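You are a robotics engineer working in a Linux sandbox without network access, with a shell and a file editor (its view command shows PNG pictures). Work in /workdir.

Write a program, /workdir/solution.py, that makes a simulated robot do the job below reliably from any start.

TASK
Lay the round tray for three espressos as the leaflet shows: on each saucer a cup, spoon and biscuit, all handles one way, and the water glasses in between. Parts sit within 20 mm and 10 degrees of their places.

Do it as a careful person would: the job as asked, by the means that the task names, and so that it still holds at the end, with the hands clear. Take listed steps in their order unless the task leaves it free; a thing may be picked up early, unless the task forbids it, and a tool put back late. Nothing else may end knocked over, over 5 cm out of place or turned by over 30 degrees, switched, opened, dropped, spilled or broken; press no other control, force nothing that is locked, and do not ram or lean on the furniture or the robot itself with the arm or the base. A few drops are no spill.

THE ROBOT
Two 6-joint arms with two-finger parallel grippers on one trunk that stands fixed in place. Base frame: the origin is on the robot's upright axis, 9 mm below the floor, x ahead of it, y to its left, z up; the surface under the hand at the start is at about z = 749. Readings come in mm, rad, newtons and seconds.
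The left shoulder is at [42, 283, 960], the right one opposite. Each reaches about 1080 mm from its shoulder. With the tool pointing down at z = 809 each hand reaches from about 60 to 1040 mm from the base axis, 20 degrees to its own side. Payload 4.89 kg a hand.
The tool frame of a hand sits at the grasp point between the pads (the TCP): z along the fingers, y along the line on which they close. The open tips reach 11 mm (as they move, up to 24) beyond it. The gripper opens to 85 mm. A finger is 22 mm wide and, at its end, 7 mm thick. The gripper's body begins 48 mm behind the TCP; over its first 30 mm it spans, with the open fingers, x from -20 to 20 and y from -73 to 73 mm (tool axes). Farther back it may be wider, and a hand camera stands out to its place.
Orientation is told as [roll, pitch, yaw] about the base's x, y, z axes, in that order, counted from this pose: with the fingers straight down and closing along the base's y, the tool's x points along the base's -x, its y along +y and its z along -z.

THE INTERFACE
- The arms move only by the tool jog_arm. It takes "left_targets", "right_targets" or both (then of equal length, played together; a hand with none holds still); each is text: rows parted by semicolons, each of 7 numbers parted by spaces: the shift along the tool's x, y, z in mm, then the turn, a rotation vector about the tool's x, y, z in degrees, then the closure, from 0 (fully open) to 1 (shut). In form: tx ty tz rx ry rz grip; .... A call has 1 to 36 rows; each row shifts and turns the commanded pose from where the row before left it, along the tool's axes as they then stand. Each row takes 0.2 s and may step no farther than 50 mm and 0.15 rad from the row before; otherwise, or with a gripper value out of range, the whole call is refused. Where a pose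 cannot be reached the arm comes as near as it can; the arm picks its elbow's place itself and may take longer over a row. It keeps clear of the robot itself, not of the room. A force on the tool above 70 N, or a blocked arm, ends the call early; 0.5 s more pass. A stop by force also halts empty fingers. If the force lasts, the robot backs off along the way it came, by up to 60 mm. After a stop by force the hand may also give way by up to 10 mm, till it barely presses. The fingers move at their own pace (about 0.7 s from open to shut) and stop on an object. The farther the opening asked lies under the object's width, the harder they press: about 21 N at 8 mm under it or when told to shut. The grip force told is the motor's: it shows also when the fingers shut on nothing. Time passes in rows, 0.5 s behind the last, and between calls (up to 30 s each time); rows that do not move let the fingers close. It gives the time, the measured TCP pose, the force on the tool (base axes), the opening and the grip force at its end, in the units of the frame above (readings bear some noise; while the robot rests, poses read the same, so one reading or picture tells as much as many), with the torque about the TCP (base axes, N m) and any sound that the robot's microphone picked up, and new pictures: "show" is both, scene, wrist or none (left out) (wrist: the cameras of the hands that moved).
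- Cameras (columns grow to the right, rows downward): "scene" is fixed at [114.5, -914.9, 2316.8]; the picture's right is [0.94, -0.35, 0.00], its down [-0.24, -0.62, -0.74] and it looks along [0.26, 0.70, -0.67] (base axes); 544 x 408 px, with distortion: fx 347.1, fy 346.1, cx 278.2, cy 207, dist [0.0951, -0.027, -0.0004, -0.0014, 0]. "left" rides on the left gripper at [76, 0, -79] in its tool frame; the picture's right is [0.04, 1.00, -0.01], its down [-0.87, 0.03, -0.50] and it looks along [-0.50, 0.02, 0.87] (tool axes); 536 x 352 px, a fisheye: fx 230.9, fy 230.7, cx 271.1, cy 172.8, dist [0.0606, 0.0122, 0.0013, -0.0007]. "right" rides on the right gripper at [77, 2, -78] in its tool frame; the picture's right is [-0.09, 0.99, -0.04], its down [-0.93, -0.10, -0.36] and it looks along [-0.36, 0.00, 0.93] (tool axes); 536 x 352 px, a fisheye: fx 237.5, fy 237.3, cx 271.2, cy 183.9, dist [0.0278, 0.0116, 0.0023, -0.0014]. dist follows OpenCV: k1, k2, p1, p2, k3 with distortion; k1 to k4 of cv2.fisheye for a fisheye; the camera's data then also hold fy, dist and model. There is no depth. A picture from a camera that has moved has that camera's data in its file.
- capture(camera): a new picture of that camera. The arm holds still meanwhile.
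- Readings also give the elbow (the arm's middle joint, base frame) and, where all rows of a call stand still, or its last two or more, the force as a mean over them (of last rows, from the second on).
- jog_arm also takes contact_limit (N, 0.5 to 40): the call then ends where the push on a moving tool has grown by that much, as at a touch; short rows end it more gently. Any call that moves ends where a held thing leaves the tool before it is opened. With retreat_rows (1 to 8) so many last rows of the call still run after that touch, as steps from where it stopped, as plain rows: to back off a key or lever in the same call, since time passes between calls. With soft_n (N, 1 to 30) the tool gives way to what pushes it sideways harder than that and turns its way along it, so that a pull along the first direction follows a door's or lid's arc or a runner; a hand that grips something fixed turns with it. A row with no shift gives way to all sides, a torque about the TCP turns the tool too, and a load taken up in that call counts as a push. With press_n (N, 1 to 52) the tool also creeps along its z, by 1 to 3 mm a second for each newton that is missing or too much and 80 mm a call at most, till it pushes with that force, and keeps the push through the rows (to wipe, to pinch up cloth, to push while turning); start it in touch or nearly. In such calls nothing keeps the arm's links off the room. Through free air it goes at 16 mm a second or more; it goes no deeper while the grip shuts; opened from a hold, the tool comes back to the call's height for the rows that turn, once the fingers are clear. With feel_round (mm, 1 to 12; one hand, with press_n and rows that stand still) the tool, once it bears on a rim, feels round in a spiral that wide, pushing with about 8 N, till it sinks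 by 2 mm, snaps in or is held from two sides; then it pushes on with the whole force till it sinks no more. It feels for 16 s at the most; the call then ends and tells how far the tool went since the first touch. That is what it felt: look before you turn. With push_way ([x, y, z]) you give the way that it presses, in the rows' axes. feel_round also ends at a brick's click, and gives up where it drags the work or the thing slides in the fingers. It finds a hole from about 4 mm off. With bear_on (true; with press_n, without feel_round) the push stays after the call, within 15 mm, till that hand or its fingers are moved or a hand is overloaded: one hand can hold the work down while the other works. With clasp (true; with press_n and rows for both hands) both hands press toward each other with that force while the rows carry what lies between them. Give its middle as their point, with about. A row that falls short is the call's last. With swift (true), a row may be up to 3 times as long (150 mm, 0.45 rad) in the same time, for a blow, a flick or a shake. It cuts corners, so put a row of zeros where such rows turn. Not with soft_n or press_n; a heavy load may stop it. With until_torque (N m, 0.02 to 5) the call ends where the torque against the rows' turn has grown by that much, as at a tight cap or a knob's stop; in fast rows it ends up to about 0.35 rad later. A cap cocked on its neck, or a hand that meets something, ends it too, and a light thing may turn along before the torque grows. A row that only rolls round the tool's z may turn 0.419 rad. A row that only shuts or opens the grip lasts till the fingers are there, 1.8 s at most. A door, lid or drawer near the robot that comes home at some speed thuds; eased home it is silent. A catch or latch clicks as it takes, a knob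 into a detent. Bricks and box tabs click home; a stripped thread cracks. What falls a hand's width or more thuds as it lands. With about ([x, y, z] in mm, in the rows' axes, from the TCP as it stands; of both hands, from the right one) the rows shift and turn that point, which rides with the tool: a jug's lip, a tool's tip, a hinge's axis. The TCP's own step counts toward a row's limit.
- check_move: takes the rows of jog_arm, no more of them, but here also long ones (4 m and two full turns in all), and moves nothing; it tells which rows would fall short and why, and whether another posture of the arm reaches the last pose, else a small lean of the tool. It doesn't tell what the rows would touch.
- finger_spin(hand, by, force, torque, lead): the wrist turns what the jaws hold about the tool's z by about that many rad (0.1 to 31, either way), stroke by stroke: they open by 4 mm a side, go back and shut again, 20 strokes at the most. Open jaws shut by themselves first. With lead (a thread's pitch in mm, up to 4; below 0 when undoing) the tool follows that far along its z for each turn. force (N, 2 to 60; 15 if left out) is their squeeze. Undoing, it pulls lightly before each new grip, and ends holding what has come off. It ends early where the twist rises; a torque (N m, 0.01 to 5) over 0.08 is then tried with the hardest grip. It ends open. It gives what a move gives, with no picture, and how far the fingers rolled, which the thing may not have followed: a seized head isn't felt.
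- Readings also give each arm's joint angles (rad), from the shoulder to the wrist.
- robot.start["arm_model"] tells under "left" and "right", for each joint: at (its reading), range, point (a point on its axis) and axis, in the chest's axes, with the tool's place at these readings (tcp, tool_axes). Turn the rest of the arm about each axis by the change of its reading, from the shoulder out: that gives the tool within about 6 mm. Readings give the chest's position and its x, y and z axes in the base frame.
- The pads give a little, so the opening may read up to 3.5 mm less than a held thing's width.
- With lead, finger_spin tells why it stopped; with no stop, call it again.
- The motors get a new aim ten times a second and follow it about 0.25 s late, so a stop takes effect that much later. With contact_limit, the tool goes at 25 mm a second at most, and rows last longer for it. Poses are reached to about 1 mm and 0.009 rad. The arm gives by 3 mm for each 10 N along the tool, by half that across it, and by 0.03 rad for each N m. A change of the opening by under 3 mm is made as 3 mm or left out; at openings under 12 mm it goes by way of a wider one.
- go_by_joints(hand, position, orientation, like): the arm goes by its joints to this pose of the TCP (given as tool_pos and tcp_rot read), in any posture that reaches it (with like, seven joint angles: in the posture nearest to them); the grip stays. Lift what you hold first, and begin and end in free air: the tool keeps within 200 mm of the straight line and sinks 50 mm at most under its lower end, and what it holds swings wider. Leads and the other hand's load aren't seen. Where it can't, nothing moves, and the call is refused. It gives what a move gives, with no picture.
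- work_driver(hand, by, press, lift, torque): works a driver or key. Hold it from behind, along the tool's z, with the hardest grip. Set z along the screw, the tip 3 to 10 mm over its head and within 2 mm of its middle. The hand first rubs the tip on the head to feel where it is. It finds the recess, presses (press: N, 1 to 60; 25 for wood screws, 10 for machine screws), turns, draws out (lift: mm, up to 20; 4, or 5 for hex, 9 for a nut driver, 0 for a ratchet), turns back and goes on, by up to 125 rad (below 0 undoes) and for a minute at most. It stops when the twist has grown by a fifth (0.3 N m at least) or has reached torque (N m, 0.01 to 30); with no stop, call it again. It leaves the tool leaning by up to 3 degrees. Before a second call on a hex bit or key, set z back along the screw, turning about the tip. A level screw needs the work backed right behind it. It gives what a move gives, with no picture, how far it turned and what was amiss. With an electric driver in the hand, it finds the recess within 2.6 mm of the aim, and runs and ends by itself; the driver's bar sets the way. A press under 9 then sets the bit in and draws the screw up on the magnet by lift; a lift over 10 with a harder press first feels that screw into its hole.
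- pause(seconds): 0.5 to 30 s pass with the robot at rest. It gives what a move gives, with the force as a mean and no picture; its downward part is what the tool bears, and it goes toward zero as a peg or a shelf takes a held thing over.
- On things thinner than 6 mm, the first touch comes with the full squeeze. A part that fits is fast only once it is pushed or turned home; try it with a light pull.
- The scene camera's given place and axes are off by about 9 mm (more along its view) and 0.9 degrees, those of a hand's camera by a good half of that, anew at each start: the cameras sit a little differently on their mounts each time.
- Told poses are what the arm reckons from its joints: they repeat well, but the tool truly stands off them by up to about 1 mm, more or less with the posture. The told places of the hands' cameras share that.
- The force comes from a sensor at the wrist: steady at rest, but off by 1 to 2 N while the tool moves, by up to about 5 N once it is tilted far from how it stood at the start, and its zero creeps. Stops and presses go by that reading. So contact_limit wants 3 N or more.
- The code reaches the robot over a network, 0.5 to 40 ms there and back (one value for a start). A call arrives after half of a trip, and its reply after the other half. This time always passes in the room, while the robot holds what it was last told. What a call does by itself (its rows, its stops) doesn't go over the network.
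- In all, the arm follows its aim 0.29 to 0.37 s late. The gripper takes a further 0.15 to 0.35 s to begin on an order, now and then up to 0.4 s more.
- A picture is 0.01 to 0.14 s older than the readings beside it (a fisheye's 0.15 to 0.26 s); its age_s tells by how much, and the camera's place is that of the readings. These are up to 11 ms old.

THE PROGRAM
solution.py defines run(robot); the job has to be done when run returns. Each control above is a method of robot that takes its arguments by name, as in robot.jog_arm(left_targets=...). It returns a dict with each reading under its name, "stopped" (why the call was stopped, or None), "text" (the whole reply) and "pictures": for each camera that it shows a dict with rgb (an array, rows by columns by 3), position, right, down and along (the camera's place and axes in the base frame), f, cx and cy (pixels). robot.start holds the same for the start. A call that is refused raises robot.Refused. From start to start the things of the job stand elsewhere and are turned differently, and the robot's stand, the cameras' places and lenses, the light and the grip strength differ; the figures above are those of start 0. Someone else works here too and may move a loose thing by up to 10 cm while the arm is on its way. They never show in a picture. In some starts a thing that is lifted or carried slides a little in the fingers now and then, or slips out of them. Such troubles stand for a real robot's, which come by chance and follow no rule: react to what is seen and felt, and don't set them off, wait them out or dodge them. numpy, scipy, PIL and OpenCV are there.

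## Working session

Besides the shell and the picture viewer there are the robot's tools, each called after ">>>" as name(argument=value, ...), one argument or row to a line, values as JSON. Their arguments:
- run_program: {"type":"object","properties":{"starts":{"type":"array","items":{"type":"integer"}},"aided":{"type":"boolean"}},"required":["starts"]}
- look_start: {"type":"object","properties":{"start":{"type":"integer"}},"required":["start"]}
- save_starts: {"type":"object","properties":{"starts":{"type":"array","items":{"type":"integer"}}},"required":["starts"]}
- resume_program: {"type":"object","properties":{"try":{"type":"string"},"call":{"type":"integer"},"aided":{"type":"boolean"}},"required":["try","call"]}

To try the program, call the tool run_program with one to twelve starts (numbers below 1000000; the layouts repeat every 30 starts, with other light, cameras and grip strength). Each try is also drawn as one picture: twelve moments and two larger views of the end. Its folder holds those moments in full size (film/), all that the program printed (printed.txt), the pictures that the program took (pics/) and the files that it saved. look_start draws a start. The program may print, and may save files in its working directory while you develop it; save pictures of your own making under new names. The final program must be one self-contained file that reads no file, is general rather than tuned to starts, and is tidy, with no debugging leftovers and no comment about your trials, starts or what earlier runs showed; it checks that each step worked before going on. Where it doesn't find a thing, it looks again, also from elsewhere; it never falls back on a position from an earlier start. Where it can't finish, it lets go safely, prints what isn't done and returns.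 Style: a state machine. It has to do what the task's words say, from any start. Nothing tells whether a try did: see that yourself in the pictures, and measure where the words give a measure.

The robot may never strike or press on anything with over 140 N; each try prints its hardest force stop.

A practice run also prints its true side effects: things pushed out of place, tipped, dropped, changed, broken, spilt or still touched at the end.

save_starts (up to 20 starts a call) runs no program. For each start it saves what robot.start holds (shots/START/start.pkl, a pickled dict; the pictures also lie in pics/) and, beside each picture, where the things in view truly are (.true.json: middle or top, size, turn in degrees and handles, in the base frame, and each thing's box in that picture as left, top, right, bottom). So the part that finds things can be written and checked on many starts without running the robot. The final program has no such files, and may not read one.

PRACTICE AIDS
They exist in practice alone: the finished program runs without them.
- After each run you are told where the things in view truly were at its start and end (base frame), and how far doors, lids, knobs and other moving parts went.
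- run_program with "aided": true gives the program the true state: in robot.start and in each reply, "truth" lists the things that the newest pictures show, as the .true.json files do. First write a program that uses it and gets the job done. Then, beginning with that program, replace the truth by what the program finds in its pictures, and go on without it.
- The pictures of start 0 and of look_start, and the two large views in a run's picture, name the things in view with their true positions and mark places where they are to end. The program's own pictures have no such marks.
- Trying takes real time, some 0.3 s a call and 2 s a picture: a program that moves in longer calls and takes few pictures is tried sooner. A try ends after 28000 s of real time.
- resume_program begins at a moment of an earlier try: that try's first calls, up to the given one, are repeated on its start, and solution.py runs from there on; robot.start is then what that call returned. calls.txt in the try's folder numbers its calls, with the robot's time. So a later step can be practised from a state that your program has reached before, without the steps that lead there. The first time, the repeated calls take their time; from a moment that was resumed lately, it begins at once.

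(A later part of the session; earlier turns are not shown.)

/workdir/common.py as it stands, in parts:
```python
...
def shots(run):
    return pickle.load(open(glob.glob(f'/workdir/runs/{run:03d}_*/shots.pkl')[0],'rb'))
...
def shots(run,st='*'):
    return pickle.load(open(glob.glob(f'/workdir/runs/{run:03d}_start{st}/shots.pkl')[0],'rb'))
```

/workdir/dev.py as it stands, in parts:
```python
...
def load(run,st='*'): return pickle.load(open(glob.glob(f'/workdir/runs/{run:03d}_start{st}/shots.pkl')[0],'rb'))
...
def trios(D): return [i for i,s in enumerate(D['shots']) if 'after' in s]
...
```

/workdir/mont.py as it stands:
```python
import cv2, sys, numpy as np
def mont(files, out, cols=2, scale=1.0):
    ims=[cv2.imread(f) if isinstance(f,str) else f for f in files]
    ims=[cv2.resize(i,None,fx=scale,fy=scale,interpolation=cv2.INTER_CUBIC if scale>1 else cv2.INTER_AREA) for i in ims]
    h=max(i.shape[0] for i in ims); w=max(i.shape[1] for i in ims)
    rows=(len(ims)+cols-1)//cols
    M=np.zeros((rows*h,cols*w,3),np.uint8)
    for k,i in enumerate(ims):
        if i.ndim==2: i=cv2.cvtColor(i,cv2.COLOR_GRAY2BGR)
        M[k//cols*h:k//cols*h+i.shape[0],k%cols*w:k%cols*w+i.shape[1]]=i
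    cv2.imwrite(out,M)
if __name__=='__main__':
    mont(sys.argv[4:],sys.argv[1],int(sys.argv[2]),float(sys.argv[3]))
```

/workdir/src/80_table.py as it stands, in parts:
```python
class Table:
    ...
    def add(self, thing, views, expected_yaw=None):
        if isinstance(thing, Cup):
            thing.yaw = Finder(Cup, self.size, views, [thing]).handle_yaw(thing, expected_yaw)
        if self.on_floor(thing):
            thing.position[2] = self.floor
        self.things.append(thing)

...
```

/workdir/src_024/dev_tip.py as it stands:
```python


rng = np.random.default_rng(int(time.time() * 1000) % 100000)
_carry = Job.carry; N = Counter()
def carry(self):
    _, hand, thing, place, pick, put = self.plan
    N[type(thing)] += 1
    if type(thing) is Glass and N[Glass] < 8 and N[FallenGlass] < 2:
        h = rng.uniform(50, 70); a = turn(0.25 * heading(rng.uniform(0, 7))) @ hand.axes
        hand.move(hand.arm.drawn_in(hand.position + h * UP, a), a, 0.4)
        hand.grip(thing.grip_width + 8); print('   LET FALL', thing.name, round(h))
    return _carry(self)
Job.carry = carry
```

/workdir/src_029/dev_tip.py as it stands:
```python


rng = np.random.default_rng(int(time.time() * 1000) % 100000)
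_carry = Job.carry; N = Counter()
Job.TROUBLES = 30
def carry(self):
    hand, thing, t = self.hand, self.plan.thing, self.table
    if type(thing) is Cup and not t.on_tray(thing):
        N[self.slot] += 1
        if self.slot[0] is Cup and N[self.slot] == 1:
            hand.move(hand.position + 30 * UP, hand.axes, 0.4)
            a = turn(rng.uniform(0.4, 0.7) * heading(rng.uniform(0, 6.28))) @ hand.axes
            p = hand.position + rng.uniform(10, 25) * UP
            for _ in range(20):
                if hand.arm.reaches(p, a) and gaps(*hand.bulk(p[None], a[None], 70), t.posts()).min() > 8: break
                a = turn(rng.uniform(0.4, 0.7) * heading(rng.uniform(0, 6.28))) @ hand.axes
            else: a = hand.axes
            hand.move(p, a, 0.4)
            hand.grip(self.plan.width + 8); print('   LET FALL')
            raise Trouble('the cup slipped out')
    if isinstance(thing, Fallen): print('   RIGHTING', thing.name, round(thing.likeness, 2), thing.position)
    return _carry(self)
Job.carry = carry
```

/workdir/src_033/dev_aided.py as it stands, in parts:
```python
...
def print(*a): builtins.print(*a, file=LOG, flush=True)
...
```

```bash
cd /workdir && cat src/70_plan.py src/45_hand.py; tail -40 runs/035_start236/log.txt | cut -c1-200
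```

```text
Plan = namedtuple("Plan", "cost thing place hand pick put width opening", defaults=[None] * 7)


def gaps(middles, radii, posts):
    """For each pose and post, the least gap between the post and the pose's balls."""
    least = np.full((len(middles), len(posts)), np.inf)
    low, high = middles.min(0) - radii[:, None], middles.max(0) + radii[:, None]
    for index, (x, y, top, radius, slope) in enumerate(posts):
        near = (low[:, 2] < top + 30) & (np.maximum(low[:, :2] - [x, y], [x, y] - high[:, :2]).max(1) < radius + 30)
        if near.any():
            points = middles[:, near]
            aside = np.hypot(points[..., 0] - x, points[..., 1] - y) - radius
            above = points[..., 2] - top - slope * np.minimum(aside, 0)
            gap = np.hypot(np.maximum(aside, 0), np.maximum(above, 0)) + np.minimum(np.maximum(aside, above), 0)
            least[:, index] = (gap - radii[near]).min(1)
    return least


class Planner:
    """Chooses the hand and the grasp that move one thing among the others."""

    DETOUR = 1.5

    def __init__(self, hands, table, thing, failed):
        self.hands, self.table, self.thing, self.failed = hands, table, thing, failed
        self.posts = table.posts(without=thing)
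        self.stops = self.free_poses() if thing.tall else []
        self.rated = {}

    def rate(self, hand, hold, thing):
        """For each grasp of a hold, on a thing where it stands: its cost and the tool's pose."""
        offsets, frames = thing.grasps(hold)
        turns = self.table.lean(thing) @ yawed(thing.yaw + np.arange(thing.symmetry) * 2 * np.pi / thing.symmetry)
        positions, axes = thing.position + offsets @ turns.transpose(0, 2, 1), turns[:, None] @ frames
        slack, roll, out, _ = hand.arm.solve(positions, axes)
        cost = (hold.costs + 0.3 * np.maximum(1 - slack / 30, 0) ** 2 + 0.004 * roll ** 2
                + 1.5 * np.maximum(-dot(axes[..., 2], out), 0) ** 2)
        for position, frame in self.failed:
            apart, closes_alike = length(positions - position), np.abs(axes[..., 1] @ frame[:, 1]) > 0.9
            cost += closes_alike * (0.6 * (apart < 40) + 0.6 * (apart < 8) * (axes[..., 2] @ frame[:, 2] > 0.98))
        able = hand.arm.reaches(positions, axes) & hand.arm.reaches(positions + 30 * UP, axes)
        cost[~able] = np.inf
        if able.any():
            posts, width = np.concatenate([self.posts, thing.in_the_way()]), thing.size * hold.width
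            stages = [(thing.slide, width + hold.room), (0, width + hold.room if thing.slide else width)]
            gap = np.min([gaps(*hand.bulk((positions - back * axes[..., 2])[able], axes[able], opening), posts)
                          for back, opening in stages], 0)
            gap[:, posts[:, 2] > self.table.height + 45] -= 3
            if thing.flat:
                # The tips stay above the wide things that it lies on.
                under = (posts[:, 3] > 50) & (length(posts[:, :2] - thing.position[:2]) < posts[:, 3])
                rise = np.clip(0.3 - gap[:, under].min(1), 0, 9)
                gap[:, under] += rise[:, None]
                positions[able] += np.outer(rise, UP)
                cost[able] += 0.2 * rise
            tight = np.maximum(1 - gap / 10, 0) ** 2 + np.maximum(-gap, 0)
            cost[able] += np.where(gap.min(1) > -2, tight.sum(1), np.inf)
        best = cost.argmin(0), np.arange(len(offsets))
        return cost[best], positions[best], axes[best]

    def rating(self, *case):
        if case not in self.rated:
            self.rated[case] = self.rate(*case)
        return self.rated[case]

    def direct(self, thing, place):
        """The best way from one pose to another in a single grasp; it costs infinity if there is none."""
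        plan = Plan(np.inf, thing, place)
        for hand, hold in product(self.hands, self.table.holds_for(thing)):
            pick_cost, *picks = self.rating(hand, hold, thing)
            if np.isfinite(pick_cost).any():
                put_cost, *puts = self.rating(hand, hold, place)
                cost, width = pick_cost + put_cost, thing.size * hold.width
                if cost.min() < plan.cost:
                    pick, put = ([part[cost.argmin()] for part in poses] for poses in (picks, puts))
                    plan = Plan(cost.min(), thing, place, hand, pick, put, width, width + hold.room)
        return plan

    def has_room(self, pose):
        own, others = pose.posts()[:, None], self.posts[self.posts[:, 3] < 50]
        return (length(own[..., :2] - others[:, :2]) > own[..., 3] + others[:, 3] + 2).all()

    def free_poses(self):
        """Poses in which a cup or glass can be put down for a while."""
        thing = self.thing
        spots = self.table.vacated + (self.table.places(Glass) if isinstance(thing, Cup) else [])
        yaws = np.radians(np.arange(0, 360 / thing.symmetry, 60))
        poses = [type(thing)(spot.position, yaw, thing.size) for spot, yaw in product(spots, yaws)]
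        return [pose for pose in poses if pose.distance(thing) > 30 and self.has_room(pose)]

    def to(self, place):
        """The first move on the way to a place, with the cost of the whole way."""
        saucer = self.table.saucer_under(self.thing)
        if saucer and isinstance(self.thing, Biscuit) and self.thing.distance(saucer) < 47.5 * saucer.size:
            # The fingers get no hold of a wrapper in a saucer's hollow, only where it stands out over the rim.
            plan = self.push(saucer)
            if np.isfinite(plan.cost):
                return plan
        plan = self.direct(self.thing, place)
        for stop in self.stops if plan.cost > self.DETOUR + 0.5 else ():
            first = self.direct(self.thing, stop)
            cost = first.cost + self.DETOUR + self.direct(stop, place).cost
            if cost < plan.cost:
                plan = first._replace(cost=cost)
        return plan

    def push(self, saucer):
        """The best push of a biscuit out to a saucer's rim, if possible to the front."""
        thing, table, plans = self.thing, self.table, []
        for off_front in np.radians(np.arange(-90, 91, 15)):
            back = table.tray.yaw + off_front
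            yaw = back + wrap(thing.yaw - back, np.pi / 2)
            start = Pushed([*thing.position[:2], table.floor] + 8 * heading(yaw), yaw, thing.size)
            goal = Pushed([*saucer.position[:2], table.floor] - 50 * thing.size * heading(back), back, thing.size)
            straight = 0.85 * thing.distance(goal) - 3 < (thing.position - goal.position) @ heading(back) < 62
            if straight and self.has_room(Biscuit(goal.position, back + np.pi / 2, thing.size)):
                plan = self.direct(start, goal)
                plans.append(plan._replace(thing=thing, cost=plan.cost + 3 * abs(off_front)))
        return cheapest(plans)

    def aside(self):
        """The best move out of the way."""
        return cheapest(self.direct(self.thing, stop) for stop in self.stops)

    def upright(self):
        """The first move that it takes to stand a fallen cup or glass up."""
        places = [Righted(spot.position, self.thing) for spot in self.table.vacated]
        return cheapest(self.to(place) for place in places if self.has_room(place))


def cheapest(plans):
    return min(plans, key=lambda plan: plan.cost, default=Plan(np.inf))


class Hand:
    """One arm with its gripper and its camera."""

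    def __init__(self, robot, side):
        self.robot, self.side, self.reading = robot, side, robot.start
        self.arm = Arm(robot.start["arm_model"][side], np.array(robot.start["chest position"]))
        self.opening = FULL_OPENING
        self.mount = np.zeros(6)
        self.eye = (np.array(robot.start["pictures"][side]["position"]) - self.position) @ self.axes
        self.home = self.arm.base * [1, 1.9, 1] + [400, 0, 130]

    @property
    def position(self):
        return np.array(self.reading[self.side + "_tool_pos"], float)

    @property
    def axes(self):
        return Rotation.from_euler("xyz", self.reading[self.side + "_tcp_rot"]).as_matrix() @ TOOL_DOWN

    @property
    def width(self):
        return self.reading[self.side + "_gripper_width"]

    @property
    def holds(self):
        return self.width > self.opening + 1.5 and self.reading[self.side + "_gripper_force"] > 5

    def jog(self, steps, **options):
        """Play steps of shift and turn; tells why they were stopped, if so."""
        closure = 1 - self.opening / FULL_OPENING
        for first in range(0, len(steps), 36):
            rows = "; ".join(" ".join(f"{value:.4f}" for value in (*step, closure)) for step in steps[first:first + 36])
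            self.reading = self.robot.jog_arm(**{self.side + "_targets": rows}, **options)
            if self.reading["stopped"]:
                break
        return self.reading["stopped"]

    def steps_to(self, position, axes, pace, level):
        """Steps to a pose that start and end gently; pace is the share of the top speed."""
        positions, frames = self.arm.route((self.position, self.axes), (position, axes), level, 800)
        effort = np.maximum(length(np.diff(positions, axis=0)) / 46,
                            length(rotvec_of(frames[1:] @ frames[:-1].transpose(0, 2, 1))) / 0.135)
        effort = np.append(0, np.cumsum(effort + 1e-9)) / pace
        count = int(np.ceil(effort[-1])) + 2
        speeds = np.minimum(np.minimum(np.arange(count) + 1, count - np.arange(count)), 3)
        marks = np.append(0, np.cumsum(speeds)) * effort[-1] / speeds.sum()
        stops = np.round(np.interp(marks, effort, np.arange(len(effort)))).astype(int)
        return [[*(positions[b] - positions[a]) @ frames[a], *np.degrees(rotvec_of(frames[a].T @ frames[b]))]
                for a, b in zip(stops, stops[1:])]

    def move(self, position, axes, pace=1.0, level=False):
        """Go through free air."""
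        stopped = self.jog(self.steps_to(position, axes, pace, level) + [np.zeros(6)])
        if stopped or length(self.position - position) > 12:
            raise Trouble(f"the {self.side} hand did not arrive: {stopped or 'out of reach'}")

    def feel(self, position, axes, force=4.0):
        """Go slowly until something is touched; tells how much of the way is left."""
        self.jog(self.steps_to(position, axes, 0.08, True), contact_limit=force)
        return length(self.position - position)

    def grip(self, opening):
        self.opening = float(np.clip(opening, 0, FULL_OPENING))
        self.jog(np.zeros((2, 6)))

    def touch(self, point):
        """Bring the shut fingers down on the surface near a point; tells its height."""
        self.opening, spot = 0.0, point + tip_depth(0) * UP
        self.move(spot + 35 * UP, TOOL_DOWN)
        if self.feel(spot - 12 * UP, TOOL_DOWN, 3) < 2:
            raise Trouble("the fingers felt nothing")
        return self.position[2] - tip_depth(0)

    def rise(self, height):
        if self.position[2] < height - 15:
            self.move(self.arm.drawn_in(np.append(self.position[:2], height), self.axes), self.axes)

    def park(self):
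        if length(self.position - self.home) > 20:
            self.move(self.home, TOOL_DOWN)

    def view(self):
        picture = self.robot.capture(camera=self.side)["pictures"][self.side]
        return View(picture, self.position, self.axes, min(self.width, FULL_OPENING), self.mount)

    def look(self, target, distance, lean=(0, 0), roll=None, aside=0.0):
        """View a point from above, along a line that leans forward and to the left as nearly as asked."""
        leans = np.radians(np.arange(-45, 46, 5))
        forward, left, spin = combinations(leans, leans, np.radians(np.arange(0, 360, 15)))
        sight = turn(np.stack([left, -forward, 0 * spin], -1))
        axes = sight @ yawed(spin) @ turn([0, 0.28, 0]) @ turn([aside, 0, 0]) @ TOOL_DOWN
        positions = target + distance * sight[:, :, 2] - axes @ self.eye
        rolls = self.arm.solve(positions, axes)[1]
        if roll is None:
            cost = 0.04 * np.abs(rolls - self.arm.solve(self.position, self.axes)[1])
        else:
            cost = 0.3 * np.abs(rolls - roll)
        cost += np.hypot(forward - lean[0], 3 * (left - lean[1]))
        cost[~self.arm.reaches(positions, axes, 15) | (positions[:, 2] < target[2] + 90)] = np.inf
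        best = cost.argmin()
        if np.isinf(cost[best]):
            raise Trouble(f"the {self.side} hand cannot look there")
        self.opening = FULL_OPENING
        self.move(positions[best], axes[best])
        return self.view()

    def bulk(self, positions, axes, opening):
        """Middles and radii of balls that cover the gripper, the camera and the wrist in these poses."""
        gripper = np.concatenate(gripper_parts(opening))
        local = np.concatenate([gripper, [self.eye + [5, 0, -15], [0, 0, -170], [0, 0, -205]]])
        elbow, cuff, knuckle, centre = np.moveaxis(self.arm.solve(positions, axes)[3], -2, 0)
        wrist = np.stack([0.8 * cuff + 0.2 * elbow, cuff, knuckle, centre], -2)
        middles = np.concatenate([positions[:, None] + local @ axes.transpose(0, 2, 1), wrist], 1)
        return middles, np.concatenate([np.zeros(len(gripper)), [32, 45, 45, 55, 70, 70, 70]])
3743    have [3, 3, 3, 2, 2]
3771    have [3, 3, 3, 2, 2]
3798    have [3, 3, 3, 2, 2]
3825    have [3, 3, 3, 2, 2]
3854    have [3, 3, 3, 2, 2]
3879    have [3, 3, 3, 2, 2]
3904    have [3, 3, 3, 2, 2]
3928    have [3, 3, 3, 2, 2]
3962    have [3, 3, 3, 2, 2]
3982    have [3, 3, 3, 2, 2]
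4005    have [3, 3, 3, 2, 2]
4029    have [3, 3, 3, 2, 2]
4057    have [3, 3, 3, 2, 2]
4080    have [3, 3, 3, 2, 2]
4105    have [3, 3, 3, 2, 2]
4128    have [3, 3, 3, 2, 2]
4152    have [3, 3, 3, 2, 2]
4174    have [3, 3, 3, 2, 2]
4199    have [3, 3, 3, 2, 2]
4229    have [3, 3, 3, 2, 2]
4252    have [3, 3, 3, 2, 2]
4278    have [3, 3, 3, 2, 2]
4302    have [3, 3, 3, 2, 2]
4328    have [3, 3, 3, 2, 2]
4357    have [3, 3, 3, 2, 2]
4391    have [3, 3, 3, 2, 2]
4426    have [3, 3, 3, 2, 2]
4451    have [3, 3, 3, 2, 2]
4479    have [3, 3, 3, 2, 2]
4507    have [3, 3, 3, 2, 2]
4531    have [3, 3, 3, 2, 2]
4556    have [3, 3, 3, 2, 2]
4577    have [3, 3, 3, 2, 2]
4601    have [3, 3, 3, 2, 2]
4626    have [3, 3, 3, 2, 2]
4713 Not done: the spoon is missing or out of place at 1 of its 3 places.
4713 Not done: the biscuit is missing or out of place at 1 of its 3 places.
4713 Not done: the cup is missing or out of place at 1 of its 3 places.
4713 Not done: the glass is missing or out of place at 1 of its 3 places.
4713 END cpu 2356 heading 5.6
```

```bash
cd /workdir && grep -v ' have ' runs/035_start236/log.txt | tail -32 | cut -c1-220; cat src/dev_tip.py
```

```text
2435 grasp: the fingers did not get the biscuit
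2480    changed 340 fallen cup
2486    gone 341 fallen cup [874.9 -10.4 733.7]
2486    new 341 fallen cup [ 800.  -123.1  736.7] 0.03
2552 cup 0 left cost 0.1 w -0.6 ERR [-1.3  2.8  0. ] 2.4 0.19 true [-1.3  2.3  0.7] 4.4
2594 X DROP gl 1.4 354 r207 z-15 t63
2594 carry: LET FALL
2673 glass 0 right cost 0.5 w 0.5 ERR [ 0.3  0.1 -1.1] 0.0 0.33 true [1.2 0.4 0.4] 0.0
2735 glass 1 right cost 0.0 w -0.2 ERR [-0.5  0.3 -1.5] 0.0 0.39 true [ 0.7 -0.7  0.4] 0.0
2750    gone 371 fallen cup [ 800.  -123.1  736.7]
3002    STOP stopped in row 14 (right hand): the held thing left the tool; the commanded pose is now the measured one
3002 carry: the right hand did not arrive: stopped in row 14 (right hand): the held thing left the tool; the commanded pose is now the measured one
3012    new 399 fallen glass [ 882.5 -250.4  732.2] 0.03
3029    new 402 fallen glass [ 823.  -311.7  730. ] 0.0
3064    STOP stopped in row 9 (right hand): the held thing left the tool; the commanded pose is now the measured one
3064 carry: the right hand did not arrive: stopped in row 9 (right hand): the held thing left the tool; the commanded pose is now the measured one
3072    gone 406 fallen glass [ 823.  -311.7  730. ]
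3072    new 406 fallen glass [ 851.  -250.2  730.4] 0.03
3120    STOP stopped in row 6 (right hand): the held thing left the tool; the commanded pose is now the measured one
3120 carry: the right hand did not arrive: stopped in row 6 (right hand): the held thing left the tool; the commanded pose is now the measured one
3130    new 413 fallen glass [ 846.6 -248.4  730. ] 0.04
3177    STOP stopped in row 7 (right hand): the held thing left the tool; the commanded pose is now the measured one
3177 carry: the right hand did not arrive: stopped in row 7 (right hand): the held thing left the tool; the commanded pose is now the measured one
3186    new 420 fallen glass [ 847.4 -255.2  730. ] 0.01
3204    gone 423 fallen glass [ 847.4 -255.2  730. ]
3743    gone 486 fallen cup [841.  225.3 731.1]
3743    gone 486 fallen cup [914.7 189.4 744.7]
4713 Not done: the spoon is missing or out of place at 1 of its 3 places.
4713 Not done: the biscuit is missing or out of place at 1 of its 3 places.
4713 Not done: the cup is missing or out of place at 1 of its 3 places.
4713 Not done: the glass is missing or out of place at 1 of its 3 places.
4713 END cpu 2356 heading 5.6
rng = np.random.default_rng(int(time.time() * 1000) % 100000)
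N = Counter(); ODD = rng.integers(3); Job.TROUBLES = 60; DROP = {Cup: 1, Glass: 1}; SKIP = ()
_next, _carry = Job.next_place, Job.carry
def next_place(self):
    for K in SKIP:
        for i in range(3): self.tries[K, i] = 99
    r = _next(self)
    return None if r == self.review and SKIP else r
def carry(self):
    p, t, hand = self.plan, self.table, self.hand
    N[self.slot] += p.place is self.place
    if p.place is self.place and self.slot[1] != ODD and N[self.slot] <= DROP.get(type(p.thing), 0):
        leg = [1]; share = rng.uniform(0.1, 1) if leg[0] else rng.uniform(0.4, 1); tag = f'{leg[0] + share:.1f}'
        def move(position, axes, pace=1.0, level=False):
            if leg[0]: leg[0] -= 1; return Hand.move(hand, position, axes, pace, level)
            steps = hand.steps_to(position, axes, pace, level); hand.jog(steps[:int(share * len(steps)) + 1])
            hand.grip(p.width + (10 if p.thing.tall else 25)); tr = self.robot.capture(camera=hand.side)['truth'] + self.robot.capture(camera='scene')['truth']
            b = min((c for c in (conv(x, t.size) for x in tr) if type(c) is type(p.thing) and not t.nearest(c, 4)), key=lambda c: length(c.position - hand.position), default=None)
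            print('X DROP', p.thing.name[:2], tag, len(SHOTS), b and f"r{b.distance(t.tray) / t.size:.0f} z{b.position[2] - t.height:.0f} t{b.t['tilt']}")
            raise Trouble('LET FALL')
        hand.move = move
    try: return _carry(self)
    finally: hand.__dict__.pop('move', None)
Job.next_place, Job.carry = next_place, carry
```

View /workdir/runs/035_start236/film.png

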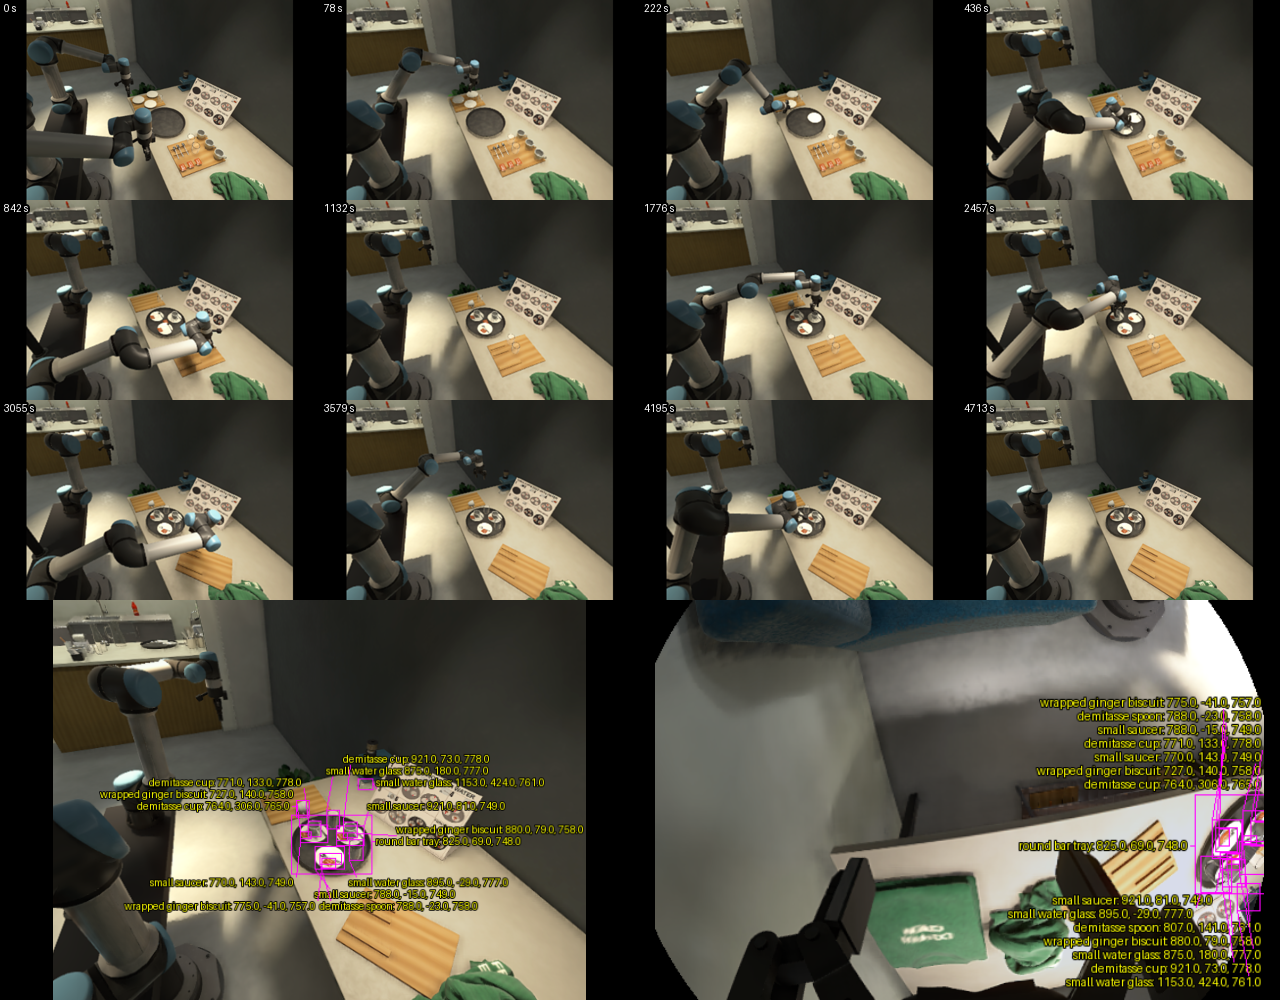

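```bash
cd /workdir && sed -n '/^class Fallen(/,$p' src/60_things.py; cat src/65_finder.py
```

```text
class Fallen(Thing):
    """A cup or glass on its side, its mouth toward its own x.

    FOOT, TIPPING: where the middle of its base has come to, and how it is turned from upright.
    """

    tall, leeway, faint, heights, sweep, rivals = True, 0.04, 0.15, (1, 9), 8, [0, 180]
    span, sag, drop = 45, 28, -4.0

    def clashes(self, other):
        return self.distance(other) < (50 if isinstance(other, Saucer) else self.apart)


class FallenCup(Fallen):
    name, FOOT, TIPPING = "fallen cup", np.array([-27, 0, 22]), turn([0, np.radians(80), 0])
    EDGES, sure, contrast = lying_outline([0, 5, 14, 28, 55], [17, 18, 24, 27.5, 29], FOOT, TIPPING), 0.38, 0.01
    POSTS = [(-14, 0, 52, 25, 0), (12, 0, 60, 31, 0), (8, 0, 15, 44, 0)]
    HOLDS = [Hold((2, 0, 27), 55, range(-42, 43, 7), crosses=[-20, 0, 20], bite=5, room=20)]

    @classmethod
    def tint(cls, rgb):
        return cv2.GaussianBlur(np.log(rgb + 12), (0, 0), 1)

    def margin(self, finder, fits):
        """All of its outline shows, and the wall within is of an even white."""
        wall = level_grid(np.array([-2, 0, 50]), 15, 12, 3)
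        tints = np.array([finder.sample(view, self.at(wall))[0] for view in finder.views])
        colourful = np.median(np.percentile(np.ptp(tints, axis=-1), 85, axis=(1, 2)))
        uneven = np.median(np.ptp(tints.mean(-1), axis=1))
        return min(fits.mean() - self.sure, fits.min() - 0.08, 0.5 - colourful, 0.35 - uneven)


class FallenGlass(Fallen):
    name, FOOT, TIPPING = "fallen glass", np.array([-37, 0, 24.5]), turn([0, np.radians(88), 0])
    EDGES, sure, contrast = lying_outline([-1.5, 13, 75.5], [21, 26.2, 28.3], FOOT, TIPPING), 0.28, 0.15
    POSTS = [(-22, 0, 50, 26, 0), (0, 0, 52, 26, 0), (22, 0, 54, 30, 0)]
    HOLDS = [Hold((-3, 0, 25.5), 51, range(-42, 43, 7), crosses=[-20, 0, 20], bite=6, room=22)]

    @classmethod
    def tint(cls, rgb):
        """It has the colour of what it lies on: take how strong the edges are."""
        strength = length(np.hypot(*slopes(np.log(rgb + 12), 0.7)))
        return closed(np.tanh(strength / (0.02 + 2 * np.median(strength))), 7)


class Righted(Thing):
    """A place to stand a fallen cup or glass up, in the grasp in which it was taken."""

    symmetry, POSTS = 48, [(0, 0, 75, 42, 0)]

    def __init__(self, position, fallen):
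        super().__init__(position, 0, fallen.size)
        self.foot, self.tipping = fallen.size * fallen.FOOT, fallen.TIPPING

    def grasps(self, hold):
        positions, axes = super().grasps(hold)
        return (positions - self.foot) @ self.tipping, self.tipping.T @ axes


ORDER = (Saucer, Spoon, Biscuit, Cup, Glass)
FALLEN = {Cup: FallenCup, Glass: FallenGlass}


def agreement(across, along, faint):
    """Near 1 where the tint falls clearly across an edge and stays the same along it."""
    return across / (np.hypot(across, 2 * along) + faint)


class Finder:
    """Finds things of one kind by matching their outline to the edges in some views."""

    STEP = 1.3

    def __init__(self, kind, size, views, cups=()):
        self.kind, self.size, self.views = kind, size, views
        self.outline = np.vstack(kind.EDGES)
        self.tints, self.clears = {}, {}
        for view in views:
            self.tints[view], self.clears[view] = kind.tint(view.rgb), view.clear.copy()
            for cup in cups:
                body = cup.at(np.vstack([oval(30, 30, 55, 24), oval(24, 24, 10, 24)])[:, :3])
                cv2.fillConvexPoly(self.clears[view], cv2.convexHull(view.project(body).astype(np.int32)), 0)

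    def sample(self, view, points):
        """The tint at a grid of points, and which of them are in plain sight."""
        pixels = view.project(points).astype(np.float32)
        return (cv2.remap(self.tints[view], pixels, None, cv2.INTER_CUBIC),
                cv2.remap(self.clears[view], pixels, None, cv2.INTER_NEAREST))

    def edge(self, view, points, normals, tangents):
        """The tint's fall across an edge and along it, and which of its points are in plain sight."""
        ways = -normals, normals, -tangents, tangents
        tints, clears = zip(*(self.sample(view, points + 1.1 * way) for way in ways))
        return tints[0] - tints[1], tints[2] - tints[3], clears[0] * clears[1]

    def edges(self, poses):
        """The same for the outline in poses (x, y, z, yaw, pitch); indexed by view, pose and point."""
        turns = yawed(poses[:, 3]).transpose(0, 2, 1)
        points, normals = poses[:, None, :3] + self.size * self.outline[:, :3] @ turns, self.outline[:, 3:] @ turns
        points[..., 2] += np.outer(poses[:, 4], self.size * self.outline[:, 0])
        return np.stack([self.edge(view, points, normals, np.cross(UP, normals)) for view in self.views], 1)

    def refine(self, thing):
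        """The best match near a thing's pose."""
        kind, depth = self.kind, len(self.views) > 1
        steps = [1, 1, 3 * depth, np.radians(kind.sweep) / 2.7, 0.05 * (depth and kind is Spoon)]
        moves = np.column_stack(combinations(*[[0, -step, step] if step else [0] for step in steps]))
        pose = np.array([*thing.position, thing.yaw, thing.pitch])
        weights = self.edges(pose[None])[2]
        around = np.pad(level_grid(np.zeros(3), 6, 6, 1.2).reshape(-1, 3), ((0, 0), (0, 2)))
        for changes in [around] + [scale * moves for scale in (2, 1, 1, 0.5, 0.5, 0.25, 0.25, 0.12)]:
            poses = pose + changes
            across, along, _ = self.edges(poses)
            sharpness = (weights * across / np.sqrt(np.hypot(across, along) + 0.05)).mean((0, 2))
            pose = poses[np.argmax(sharpness - 0.3 * poses[:, 4] ** 2)]
        across, along, _ = self.edges(pose[None])
        firsts = np.cumsum([0] + [len(edge) for edge in kind.EDGES[:-1]])
        fit, seen, whole = (np.add.reduceat(values.sum((0, 1)), firsts) for values in
                            (weights * agreement(across, along, kind.contrast), weights, np.ones_like(weights)))
        found = kind(pose[:3], pose[3], self.size, pose[4])
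        found.likeness, found.in_sight = (fit / (seen + 1)).mean(), (seen / whole).min()
        found.match = found.margin(self, fit / (seen + 1))
        return found

    def measure(self, thing):
        """The same, trying each of the turns in which it looks almost alike."""
        yaws = thing.yaw + np.radians(thing.rivals)
        rivals = [self.kind(thing.position, yaw, self.size, thing.pitch) for yaw in yaws]
        return max(map(self.refine, rivals), key=lambda found: found.likeness)

    def handle_yaw(self, cup, expected=None):
        """The way in which a cup's handle points; it may be lighter or darker than what is behind it."""
        yaws = np.radians(np.arange(0, 360, 1.0))
        points = cup.position + self.size * Cup.HANDLE @ yawed(yaws).transpose(0, 2, 1)
        score = 0 if expected is None else 0.12 * (np.abs(wrap(yaws - expected)) < 0.4)
        for view in self.views:
            rays = unit(points - view.position)
            normals = np.cross(unit(np.gradient(points, axis=1)), rays)
            both = 1
            for side in (unit(normals), -unit(normals)):
                outline = points + self.size * Cup.HANDLE_RADIUS * side
                across, along, clear = self.edge(view, outline, side, np.cross(rays, side))
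                weights = clear * length(normals)
                both = both * (dot(weights, np.abs(agreement(across, along, 0.012))) + 1) / (weights.sum(1) + 3)
            score = score + np.sqrt(both) / len(self.views)
        return yaws[score.argmax()]

    def fall(self, tint):
        """The way in which the tint falls at the points of a level grid."""
        slope = np.array(slopes(tint, 0.6))
        return -slope / (np.hypot(*slope) + 0.5 * self.kind.contrast)

    def expected_fall(self, normals):
        return normals

    def mean_fall(self, grid):
        field, count = 0, 0
        for view in self.views:
            tint, clear = self.sample(view, grid)
            field, count = field + clear * self.fall(tint), count + clear
        return field / np.maximum(count, 0.6 * len(self.views))

    def search(self, centre, radius):
        """The things round a point on the table, the surest first."""
        kind, points = self.kind, self.size * self.outline[:, :3]
        half = int(length(points[:, :2]).max() / self.STEP) + 1
        grid = level_grid(centre, radius + half * self.STEP, radius + half * self.STEP, self.STEP)
        best, poses = np.zeros(grid.shape[:2], np.float32), np.zeros((*grid.shape[:2], 2))
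        levels = (points[:, 2] - points[:, 2].min()) // 13
        layers = [levels == level for level in np.unique(levels)]
        shares = np.vstack([np.full((len(edge), 1), 1 / len(edge)) for edge in kind.EDGES])
        for height in kind.heights:
            fields = [self.mean_fall(grid + (height + points[layer, 2].mean()) * UP) for layer in layers]
            for yaw in np.radians(np.arange(0, 360 / kind.symmetry, kind.sweep or 360)):
                cells = np.round(points @ yawed(yaw).T / self.STEP).astype(int) + half
                falls, score = self.expected_fall(self.outline[:, 3:] @ yawed(yaw).T) * shares, 0
                for layer, field in zip(layers, fields):
                    kernel = np.zeros((2 * half + 1, 2 * half + 1, 3), np.float32)
                    np.add.at(kernel, (cells[layer, 0], cells[layer, 1]), falls[layer])
                    score = score + sum(cv2.filter2D(field[axis], -1, kernel[..., axis]) for axis in (0, 1))
                poses[score > best] = height, yaw
                best = np.maximum(best, score)
        best[length(grid - centre) > radius] = 0
        found = []
        for _ in range(40):
            cell = np.unravel_index(best.argmax(), best.shape)
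            rough = kind(grid[cell] + poses[cell][0] * UP, poses[cell][1], self.size)
            hoped_fits = np.full(len(kind.EDGES), best[cell] / len(kind.EDGES) + 0.15)
            if len(found) < 7 and rough.margin(self, hoped_fits) > -0.12:
                found.append(self.measure(rough))
            best[length(grid - grid[cell]) < 12] = 0
        found.sort(key=lambda thing: -thing.match)
        return [thing for thing in found if thing.match > 0 and thing.in_sight > 0.55]


class SilhouetteFinder(Finder):
    """Finds things that may be lighter or darker than what is behind them: only an edge's line counts."""

    def edge(self, view, points, normals, tangents):
        across, along, clear = super().edge(view, points, normals, tangents)
        return length(across) - length(along), length(along), clear

    def fall(self, tint):
        """Its angle is doubled, so that opposite ways come out the same."""
        along_x, along_y = slopes(tint, 0.6)
        doubled = ((along_x + 1j * along_y) ** 2).sum(-1)
        doubled /= (np.sqrt(np.abs(doubled)) + 0.25 * self.kind.contrast) ** 2
        return np.float32([doubled.real, doubled.imag])

    def expected_fall(self, normals):
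        return heading(2 * np.arctan2(normals[:, 1], normals[:, 0]))
```

```bash
cd /workdir && cat src/dev_log.py dev.py; grep -h 'new .*fallen' runs/0{2,3}*/log.txt | awk '{print $4,$5,$NF}' | sort | uniq -c | awk '{printf "%s%s:%s ", substr($3,1,1),$4,$1}'
```

```text
import pickle, traceback, builtins, time
np.set_printoptions(precision=1, suppress=True, linewidth=200)
SHOTS = []; Righted.name = 'RIGHTED'; Pushed.name = 'PUSHED'
LOG = open('log.txt', 'w')
def print(*a): builtins.print(round(JOB.hand.reading['time']), *a, file=LOG, flush=True)
def conv(t, s):
    for K in ORDER:
        if K.name in t['name']:
            p = np.array(t['centre'][:2] + [t['foot_top_z'][0]]); y = np.radians(t['yaw'])
            if K is Cup: p -= 11 * s * heading(y)
            if K is Spoon: p[2] = t['centre'][2] - 5.5
            if K is Biscuit: p[2] = t['centre'][2] - 4.5
            k = K(p, y, s); k.t = t
            return k
def diff(a, b, yaw):
    return f"{(a.position - b.position) @ yawed(yaw)} {np.degrees(wrap(a.yaw - b.yaw, 2 * np.pi / a.symmetry)) * (a.symmetry < 9):.1f}"
def _view(self):
    r = self.robot.capture(camera=self.side)
    pic = r["pictures"][self.side]
    v = View(pic, self.position, self.axes, min(self.width, FULL_OPENING), self.mount)
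    v.truth = r.get('truth')
    v.rec = dict(cam=self.side, pic={**pic, 'rgb': cv2.imencode('.png', pic['rgb'])[1]}, truth=v.truth, pose=(self.position, self.axes),
                 opening=min(self.width, FULL_OPENING), mount=self.mount, tag='cal', time=self.reading['time'])
    SHOTS.append(v.rec)
    return v
Hand.view = _view
def state_of(table): return [(t.name, t.position.copy(), t.yaw, t.pitch, t.match) for t in table.things]
_jog, _update, _unch, _check, _feel, _grasp = Hand.jog, Table.update, Table.is_unchanged, Job.check, Hand.feel, Job.grasp
def jog(self, steps, **o):
    r = _jog(self, steps, **o)
    if r and (not o or 'as was asked' not in r): print('   STOP', r[:150])
    if 'sound' in self.reading['text']: print('   SOUND', [l for l in self.reading['text'].split('\n') if 'sound' in l])
    return r
def feel(self, p, a, *f):
    r = _feel(self, p, a, *f)
    if self.reading['stopped']: print('   touch', 'put' if JOB.loaded else 'pick', round(r, 1))
    return r
def update(self, views, target, afresh):
    for v in views: v.rec.update(tag='trio', target=target, before=state_of(self), afresh=afresh)
    old, tray = list(self.things), self.tray.position.copy()
    _update(self, views, target, afresh)
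    views[0].rec['after'] = state_of(self)
    if length(tray - self.tray.position) > 0: print('   TRAY MOVED', self.tray.position - tray)
    has = lambda L, t, d: any(type(c) is type(t) and c.distance(t) < d for c in L)
    for t in old:
        if not has(self.things, t, 8): print('   gone', len(SHOTS) - 3, t.name, t.position)
    for t in self.things:
        if not has(old, t, 8) and not afresh: print('   new', len(SHOTS) - 3, t.name, t.position, round(t.match, 2))
    if afresh: print('   have', [len(self.all_of(k)) for k in ORDER])
    if views[-1].truth:
        T = [c for v in views for c in (conv(t, self.size) for t in v.truth) if c]
        for t in self.things:
            if t not in old and not isinstance(t, Fallen):
                c = min((c for c in T if type(c) is type(t)), key=t.distance, default=None)
                if c is None or length(c.position - t.position) > 5 or t.symmetry < 9 and c.angle(t) > 3.5:
                    print('   SEEN WRONG', len(SHOTS) - 3, t.name, round(t.match, 2), c and diff(t, c, 0))
def unch(self, thing, view):
    view.rec.update(tag='hover', kind=thing.name, target=thing.position, before=state_of(self))
    r = _unch(self, thing, view)
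    if not r: print('   changed', len(SHOTS) - 1, thing.name)
    return r
def grasp(self):
    try: return _grasp(self)
    finally: self.w = round(self.hand.width - self.plan.width, 1)
def check(self):
    r = _check(self); p = self.plan.place; c = self.table.nearest(p)
    t = min((c for c in (conv(t, p.size) for t in SHOTS[-1]['truth'] or []) if type(c) is type(p)), key=p.distance, default=None)
    print(p.name, self.slot[1] if p is self.place else 'STOPOVER', self.plan.hand.side, 'cost', round(self.plan.cost, 1), 'w', self.w, *['CROSS'][:int(30 < self.plan.width < 40)], 'ERR', c and diff(c, p, self.table.tray.yaw), c and round(c.match, 2), *(['true', diff(t, p, self.table.tray.yaw)] if t else []))
    return r
Hand.jog, Table.update, Table.is_unchanged, Job.check, Hand.feel, Job.grasp = jog, update, unch, check, feel, grasp
_let = Job.let_go
def let_go(self):
    p = self.plan and self.plan.place
    if self.loaded and 'truth' in self.robot.start and p.flat:
        r = self.robot.capture(camera=self.hand.side)
        t = min((c for c in (conv(t, p.size) for t in r['truth']) if type(c) is type(p)), key=p.distance, default=None)
        if t: print('   inhand', p.name, diff(t, p, self.table.tray.yaw), 'tilt', t.t['tilt'], 'tool', 57 * self.hand.axes[:, 2] @ yawed(self.table.tray.yaw)[:, :2])
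    return _let(self)
def run(robot):
    global JOB
    JOB = Job(robot)
    try:
        JOB.run()
    except Exception:
        print(traceback.format_exc())
    t = JOB.table
    print('END cpu', round(time.process_time()), 'heading', t and round(np.degrees(t.tray.yaw), 1))
    pickle.dump(dict(shots=SHOTS, tray=t and (t.tray.position, t.tray.yaw, t.size), mounts={h.side: h.mount for h in JOB.hands}, end=t and state_of(t)), open('shots.pkl', 'wb'))
import pickle,glob,time,sys
from mont import mont
for f in sorted(glob.glob('/workdir/src/[0-9]*.py')): exec(compile(open(f).read(),f,'exec'))
np.set_printoptions(precision=1,suppress=True,linewidth=200)
def conv(t, s):
    for K in ORDER:
        if K.name in t['name']:
            p = np.array(t['centre'][:2] + [t['foot_top_z'][0]]); y = np.radians(t['yaw'])
            if K is Cup: p -= 11 * s * heading(y)
            if K is Spoon: p[2] = t['centre'][2] - 5.5
            if K is Biscuit: p[2] = t['centre'][2] - 4.5
            k = K(p, y, s); k.t = t
            return k
def load(run,st='*'): return pickle.load(open(glob.glob(f'/workdir/runs/{run:03d}_start{st}/shots.pkl')[0],'rb'))
def V(s,m=None): return View({**s['pic'],'rgb':cv2.imdecode(s['pic']['rgb'],1)},*s['pose'],s['opening'],s['mount'] if m is None else m)
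def things(s,size): return [c for c in (conv(t,size) for t in s['truth']) if c]
def bgr(im): return np.ascontiguousarray(im.clip(0,255)[...,::-1].astype(np.uint8))
def crop(v,p,half=60,n=300):
    d=p-v.position; d/=length(d); r=np.cross(d,UP); r/=length(r); u=np.cross(r,d)
    a=np.linspace(-half,half,n)
    return bgr(v.sample(p+a[None,:,None]*r-a[:,None,None]*u)[0])
KIND={K.name:K for K in (FallenCup,FallenGlass)+ORDER}
def known(st,size):
    out=[]
    for n,p,y,pi,m in st: k=KIND[n](p,y,size,pi); k.match=m; out.append(k)
    return out
def trios(D): return [i for i,s in enumerate(D['shots']) if 'after' in s]
def table_of(D):
    pos,yaw,size=D['tray']; return Table(pos+size*TRAY_RIM*UP,size*175,yaw)
def label(im,t): cv2.putText(im,t,(2,12),0,.4,(0,0,255)); return im
class FakeRobot:
    start=pickle.load(open(sorted(glob.glob('/workdir/shots/*/start.pkl'))[0],'rb'))
def hands(): return [Hand(FakeRobot,s) for s in('left','right')]
def table_at(D,i):
    t=table_of(D); S=D['shots']; t.things=known(S[i]['after'],t.size)
    first=[j for j in trios(D) if not S[j]['afresh']][0]
    t.vacated=[k for k in known(S[first]['before'],t.size) if not k.flat and not t.nearest(k,20)]
    return t
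c0.0:4 c0.01:9 c0.02:2 c0.03:3 c0.04:4 c0.05:3 c0.06:1 c0.07:2 c0.08:1 c0.09:2 c0.1:1 c0.11:1 c0.13:1 c0.16:2 c0.17:1 c0.2:1 c0.26:2 c0.29:2 c0.31:1 c0.32:2 c0.33:1 g0.0:2 g0.01:6 g0.02:1 g0.03:4 g0.04:1 g0.05:1 g0.06:1 g0.07:1 g0.08:1 g0.09:2 g0.1:1 g0.15:1 g0.16:1 g0.18:1 g0.22:1 
```

```bash
cd /workdir && cat > t60.py <<'E'
from dev import *
rows=[];ims=[]
for f in sorted(glob.glob('runs/02[3-9]*/shots.pkl')+glob.glob('runs/035*/shots.pkl')):
    D=pickle.load(open(f,'rb')); S=D['shots']
    if not S or not S[0]['truth']: continue
    size=D['tray'][2]; H=D['tray'][0][2]; seen=set()
    for i in trios(D):
        for n,p,y,pi,m in S[i]['after']:
            if n.startswith('fallen') and (n,round(m,6)) not in seen:
                seen.add((n,round(m,6)))
                T=[t for j in range(3) for t in S[i+j]['truth'] if n.split()[1] in t['name'] and t['tilt']>40]
                ok=any(np.hypot(*(np.array(t['centre'][:2])-p[:2]))<30 for t in T)
                d=np.hypot(*(S[i]['target'][:2]-p[:2]))
                rows.append((f[5:17],i,n,ok,m,p[2]-H,d,p,y))
pickle.dump(rows,open('v/FF.pkl','wb'))
for n in ('fallen cup','fallen glass'):
  for ok in (1,0):
    for near in (1,0):
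        print(n,ok,'near' if near else 'far',' '.join(f"{r[4]:.2f}/{r[5]:.0f}" for r in sorted(rows,key=lambda r:r[4]) if r[2]==n and r[3]==ok and (r[6]<25)==near))
E
python t60.py
```

```text
fallen cup 1 near 0.00/13 0.00/18 0.05/12 0.07/-0 0.08/13 0.08/7 0.09/10 0.09/17 0.11/3 0.13/11 0.14/4 0.14/9 0.15/11 0.15/19 0.16/4 0.16/12 0.16/4 0.16/3 0.16/17 0.17/14 0.17/-3 0.18/6 0.18/3 0.20/11 0.21/6 0.22/14 0.23/9 0.24/9 0.24/13 0.28/2 0.29/7 0.29/12 0.29/24 0.30/12 0.32/11 0.32/12 0.32/12 0.33/-0
fallen cup 1 far -0.01/-3 0.00/7 0.01/8 0.01/-4 0.02/2 0.03/-5 0.03/2 0.03/9 0.04/1 0.04/1 0.04/-1 0.04/-0 0.04/7 0.04/4 0.04/2 0.06/0 0.06/-4 0.06/3 0.06/2 0.06/9 0.07/5 0.07/1 0.08/2 0.10/-1 0.10/7 0.10/-2 0.10/10 0.11/10 0.11/3 0.12/-1 0.12/4 0.13/8 0.13/6 0.13/2 0.13/5 0.13/-0 0.14/11 0.14/2 0.15/3 0.15/1 0.16/1 0.16/16 0.16/3 0.16/1 0.16/0 0.17/1 0.17/1 0.17/2 0.18/1 0.18/-2 0.19/-5 0.19/-2 0.20/-2 0.20/3 0.20/-2 0.20/0 0.21/-2 0.21/-2 0.21/-0 0.22/-0 0.22/-3 0.22/1 0.22/10 0.22/-1 0.23/-1 0.23/-0 0.23/-0 0.23/-1 0.23/1 0.24/-0 0.25/3 0.25/1 0.25/1 0.26/6 0.26/-3 0.28/6 0.28/8 0.28/7 0.29/6 0.29/6 0.30/-4 0.30/7 0.30/5 0.31/-4 0.31/4 0.31/6 0.32/9 0.32/7 0.33/-5
fallen cup 0 near -0.02/2 0.00/-0 0.05/-0 0.10/3
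fallen cup 0 far -0.04/12 -0.01/15 -0.00/3 0.00/-5 0.00/10 0.00/4 0.00/7 0.00/9 0.00/1 0.00/-2 0.00/11 0.00/2 0.00/16 0.00/20 0.01/3 0.01/10 0.01/-3 0.01/9 0.01/-5 0.01/6 0.01/3 0.01/18 0.01/5 0.01/3 0.01/2 0.01/20 0.01/-2 0.01/7 0.01/21 0.01/9 0.01/-4 0.01/-1 0.02/11 0.02/1 0.02/12 0.02/9 0.02/7 0.02/-4 0.02/5 0.02/4 0.02/4 0.02/-3 0.03/18 0.03/19 0.03/-0 0.03/6 0.03/0 0.03/-1 0.03/2 0.03/6 0.03/2 0.03/9 0.04/4 0.04/7 0.04/-1 0.04/0 0.04/-3 0.04/10 0.05/9 0.05/19 0.05/6 0.05/5 0.06/6 0.06/19 0.06/7 0.06/3 0.06/6 0.07/15 0.07/-2 0.07/-3 0.08/20 0.09/20 0.09/2 0.09/8 0.10/8 0.10/3 0.11/-0 0.11/6 0.11/8 0.11/8 0.11/4 0.12/0 0.12/9 0.12/8 0.15/-2 0.16/4
fallen glass 1 near -0.03/25 0.02/-1 0.04/-1 0.04/12 0.05/14 0.07/14 0.08/13 0.09/13 0.10/13 0.10/13 0.10/14 0.10/14 0.11/12 0.11/12 0.12/12 0.12/11 0.12/8 0.13/12 0.13/12 0.13/14 0.13/12 0.13/12 0.13/14 0.13/12 0.13/12 0.14/12 0.14/10 0.14/17 0.14/10 0.14/12 0.14/12 0.15/10 0.15/12 0.15/12 0.15/15 0.15/17 0.15/17 0.15/11 0.15/10 0.15/4 0.15/12 0.15/2 0.16/11 0.16/11 0.16/11 0.16/13 0.16/17 0.17/10 0.17/12 0.17/10 0.17/10 0.17/11 0.17/16 0.17/14 0.17/16 0.18/12 0.18/10 0.18/12 0.18/12 0.18/3 0.18/2 0.18/12 0.19/11 0.19/3 0.19/2 0.19/3 0.20/16 0.20/12 0.20/10 0.20/18 0.20/11 0.21/12 0.21/13 0.21/16 0.21/12 0.21/11 0.21/17 0.22/16 0.22/15 0.22/17 0.22/15 0.22/16 0.22/12 0.23/16 0.23/17 0.23/11 0.25/-0 0.27/12 0.29/2 0.29/12 0.33/11
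fallen glass 1 far -0.04/21 -0.04/22 0.00/26 0.00/-2 0.01/9 0.01/8 0.01/12 0.01/11 0.01/10 0.01/1 0.01/14 0.02/17 0.02/9 0.02/16 0.03/12 0.03/11 0.03/10 0.03/10 0.03/7 0.03/-0 0.03/-1 0.04/17 0.04/12 0.04/18 0.04/10 0.04/18 0.04/11 0.04/10 0.05/13 0.06/15 0.06/18 0.07/12 0.07/9 0.07/5 0.08/13 0.08/11 0.08/14 0.09/10 0.09/5 0.09/2 0.10/10 0.11/12 0.12/10 0.13/15
fallen glass 0 near 0.01/-5 0.01/-5 0.04/-5 0.05/-5 0.06/-4 0.07/-4
fallen glass 0 far 0.00/-6 0.00/2 0.00/-6 0.00/-8 0.00/-5 0.00/-14 0.00/-16 0.01/-8 0.01/-7 0.01/-5 0.01/-11 0.01/-16 0.01/3 0.01/-11 0.01/-16 0.02/-9 0.02/-11 0.02/-6 0.02/-6 0.02/-11 0.02/-10 0.02/-11 0.03/-13 0.03/-4 0.03/-4 0.03/-2 0.03/-11 0.03/-10 0.03/-11 0.03/-11 0.03/-10 0.03/-10 0.03/-11 0.03/-10 0.03/-9 0.03/-11 0.04/-9 0.05/-15 0.05/-14 0.05/-12 0.06/-16 0.06/-16
```

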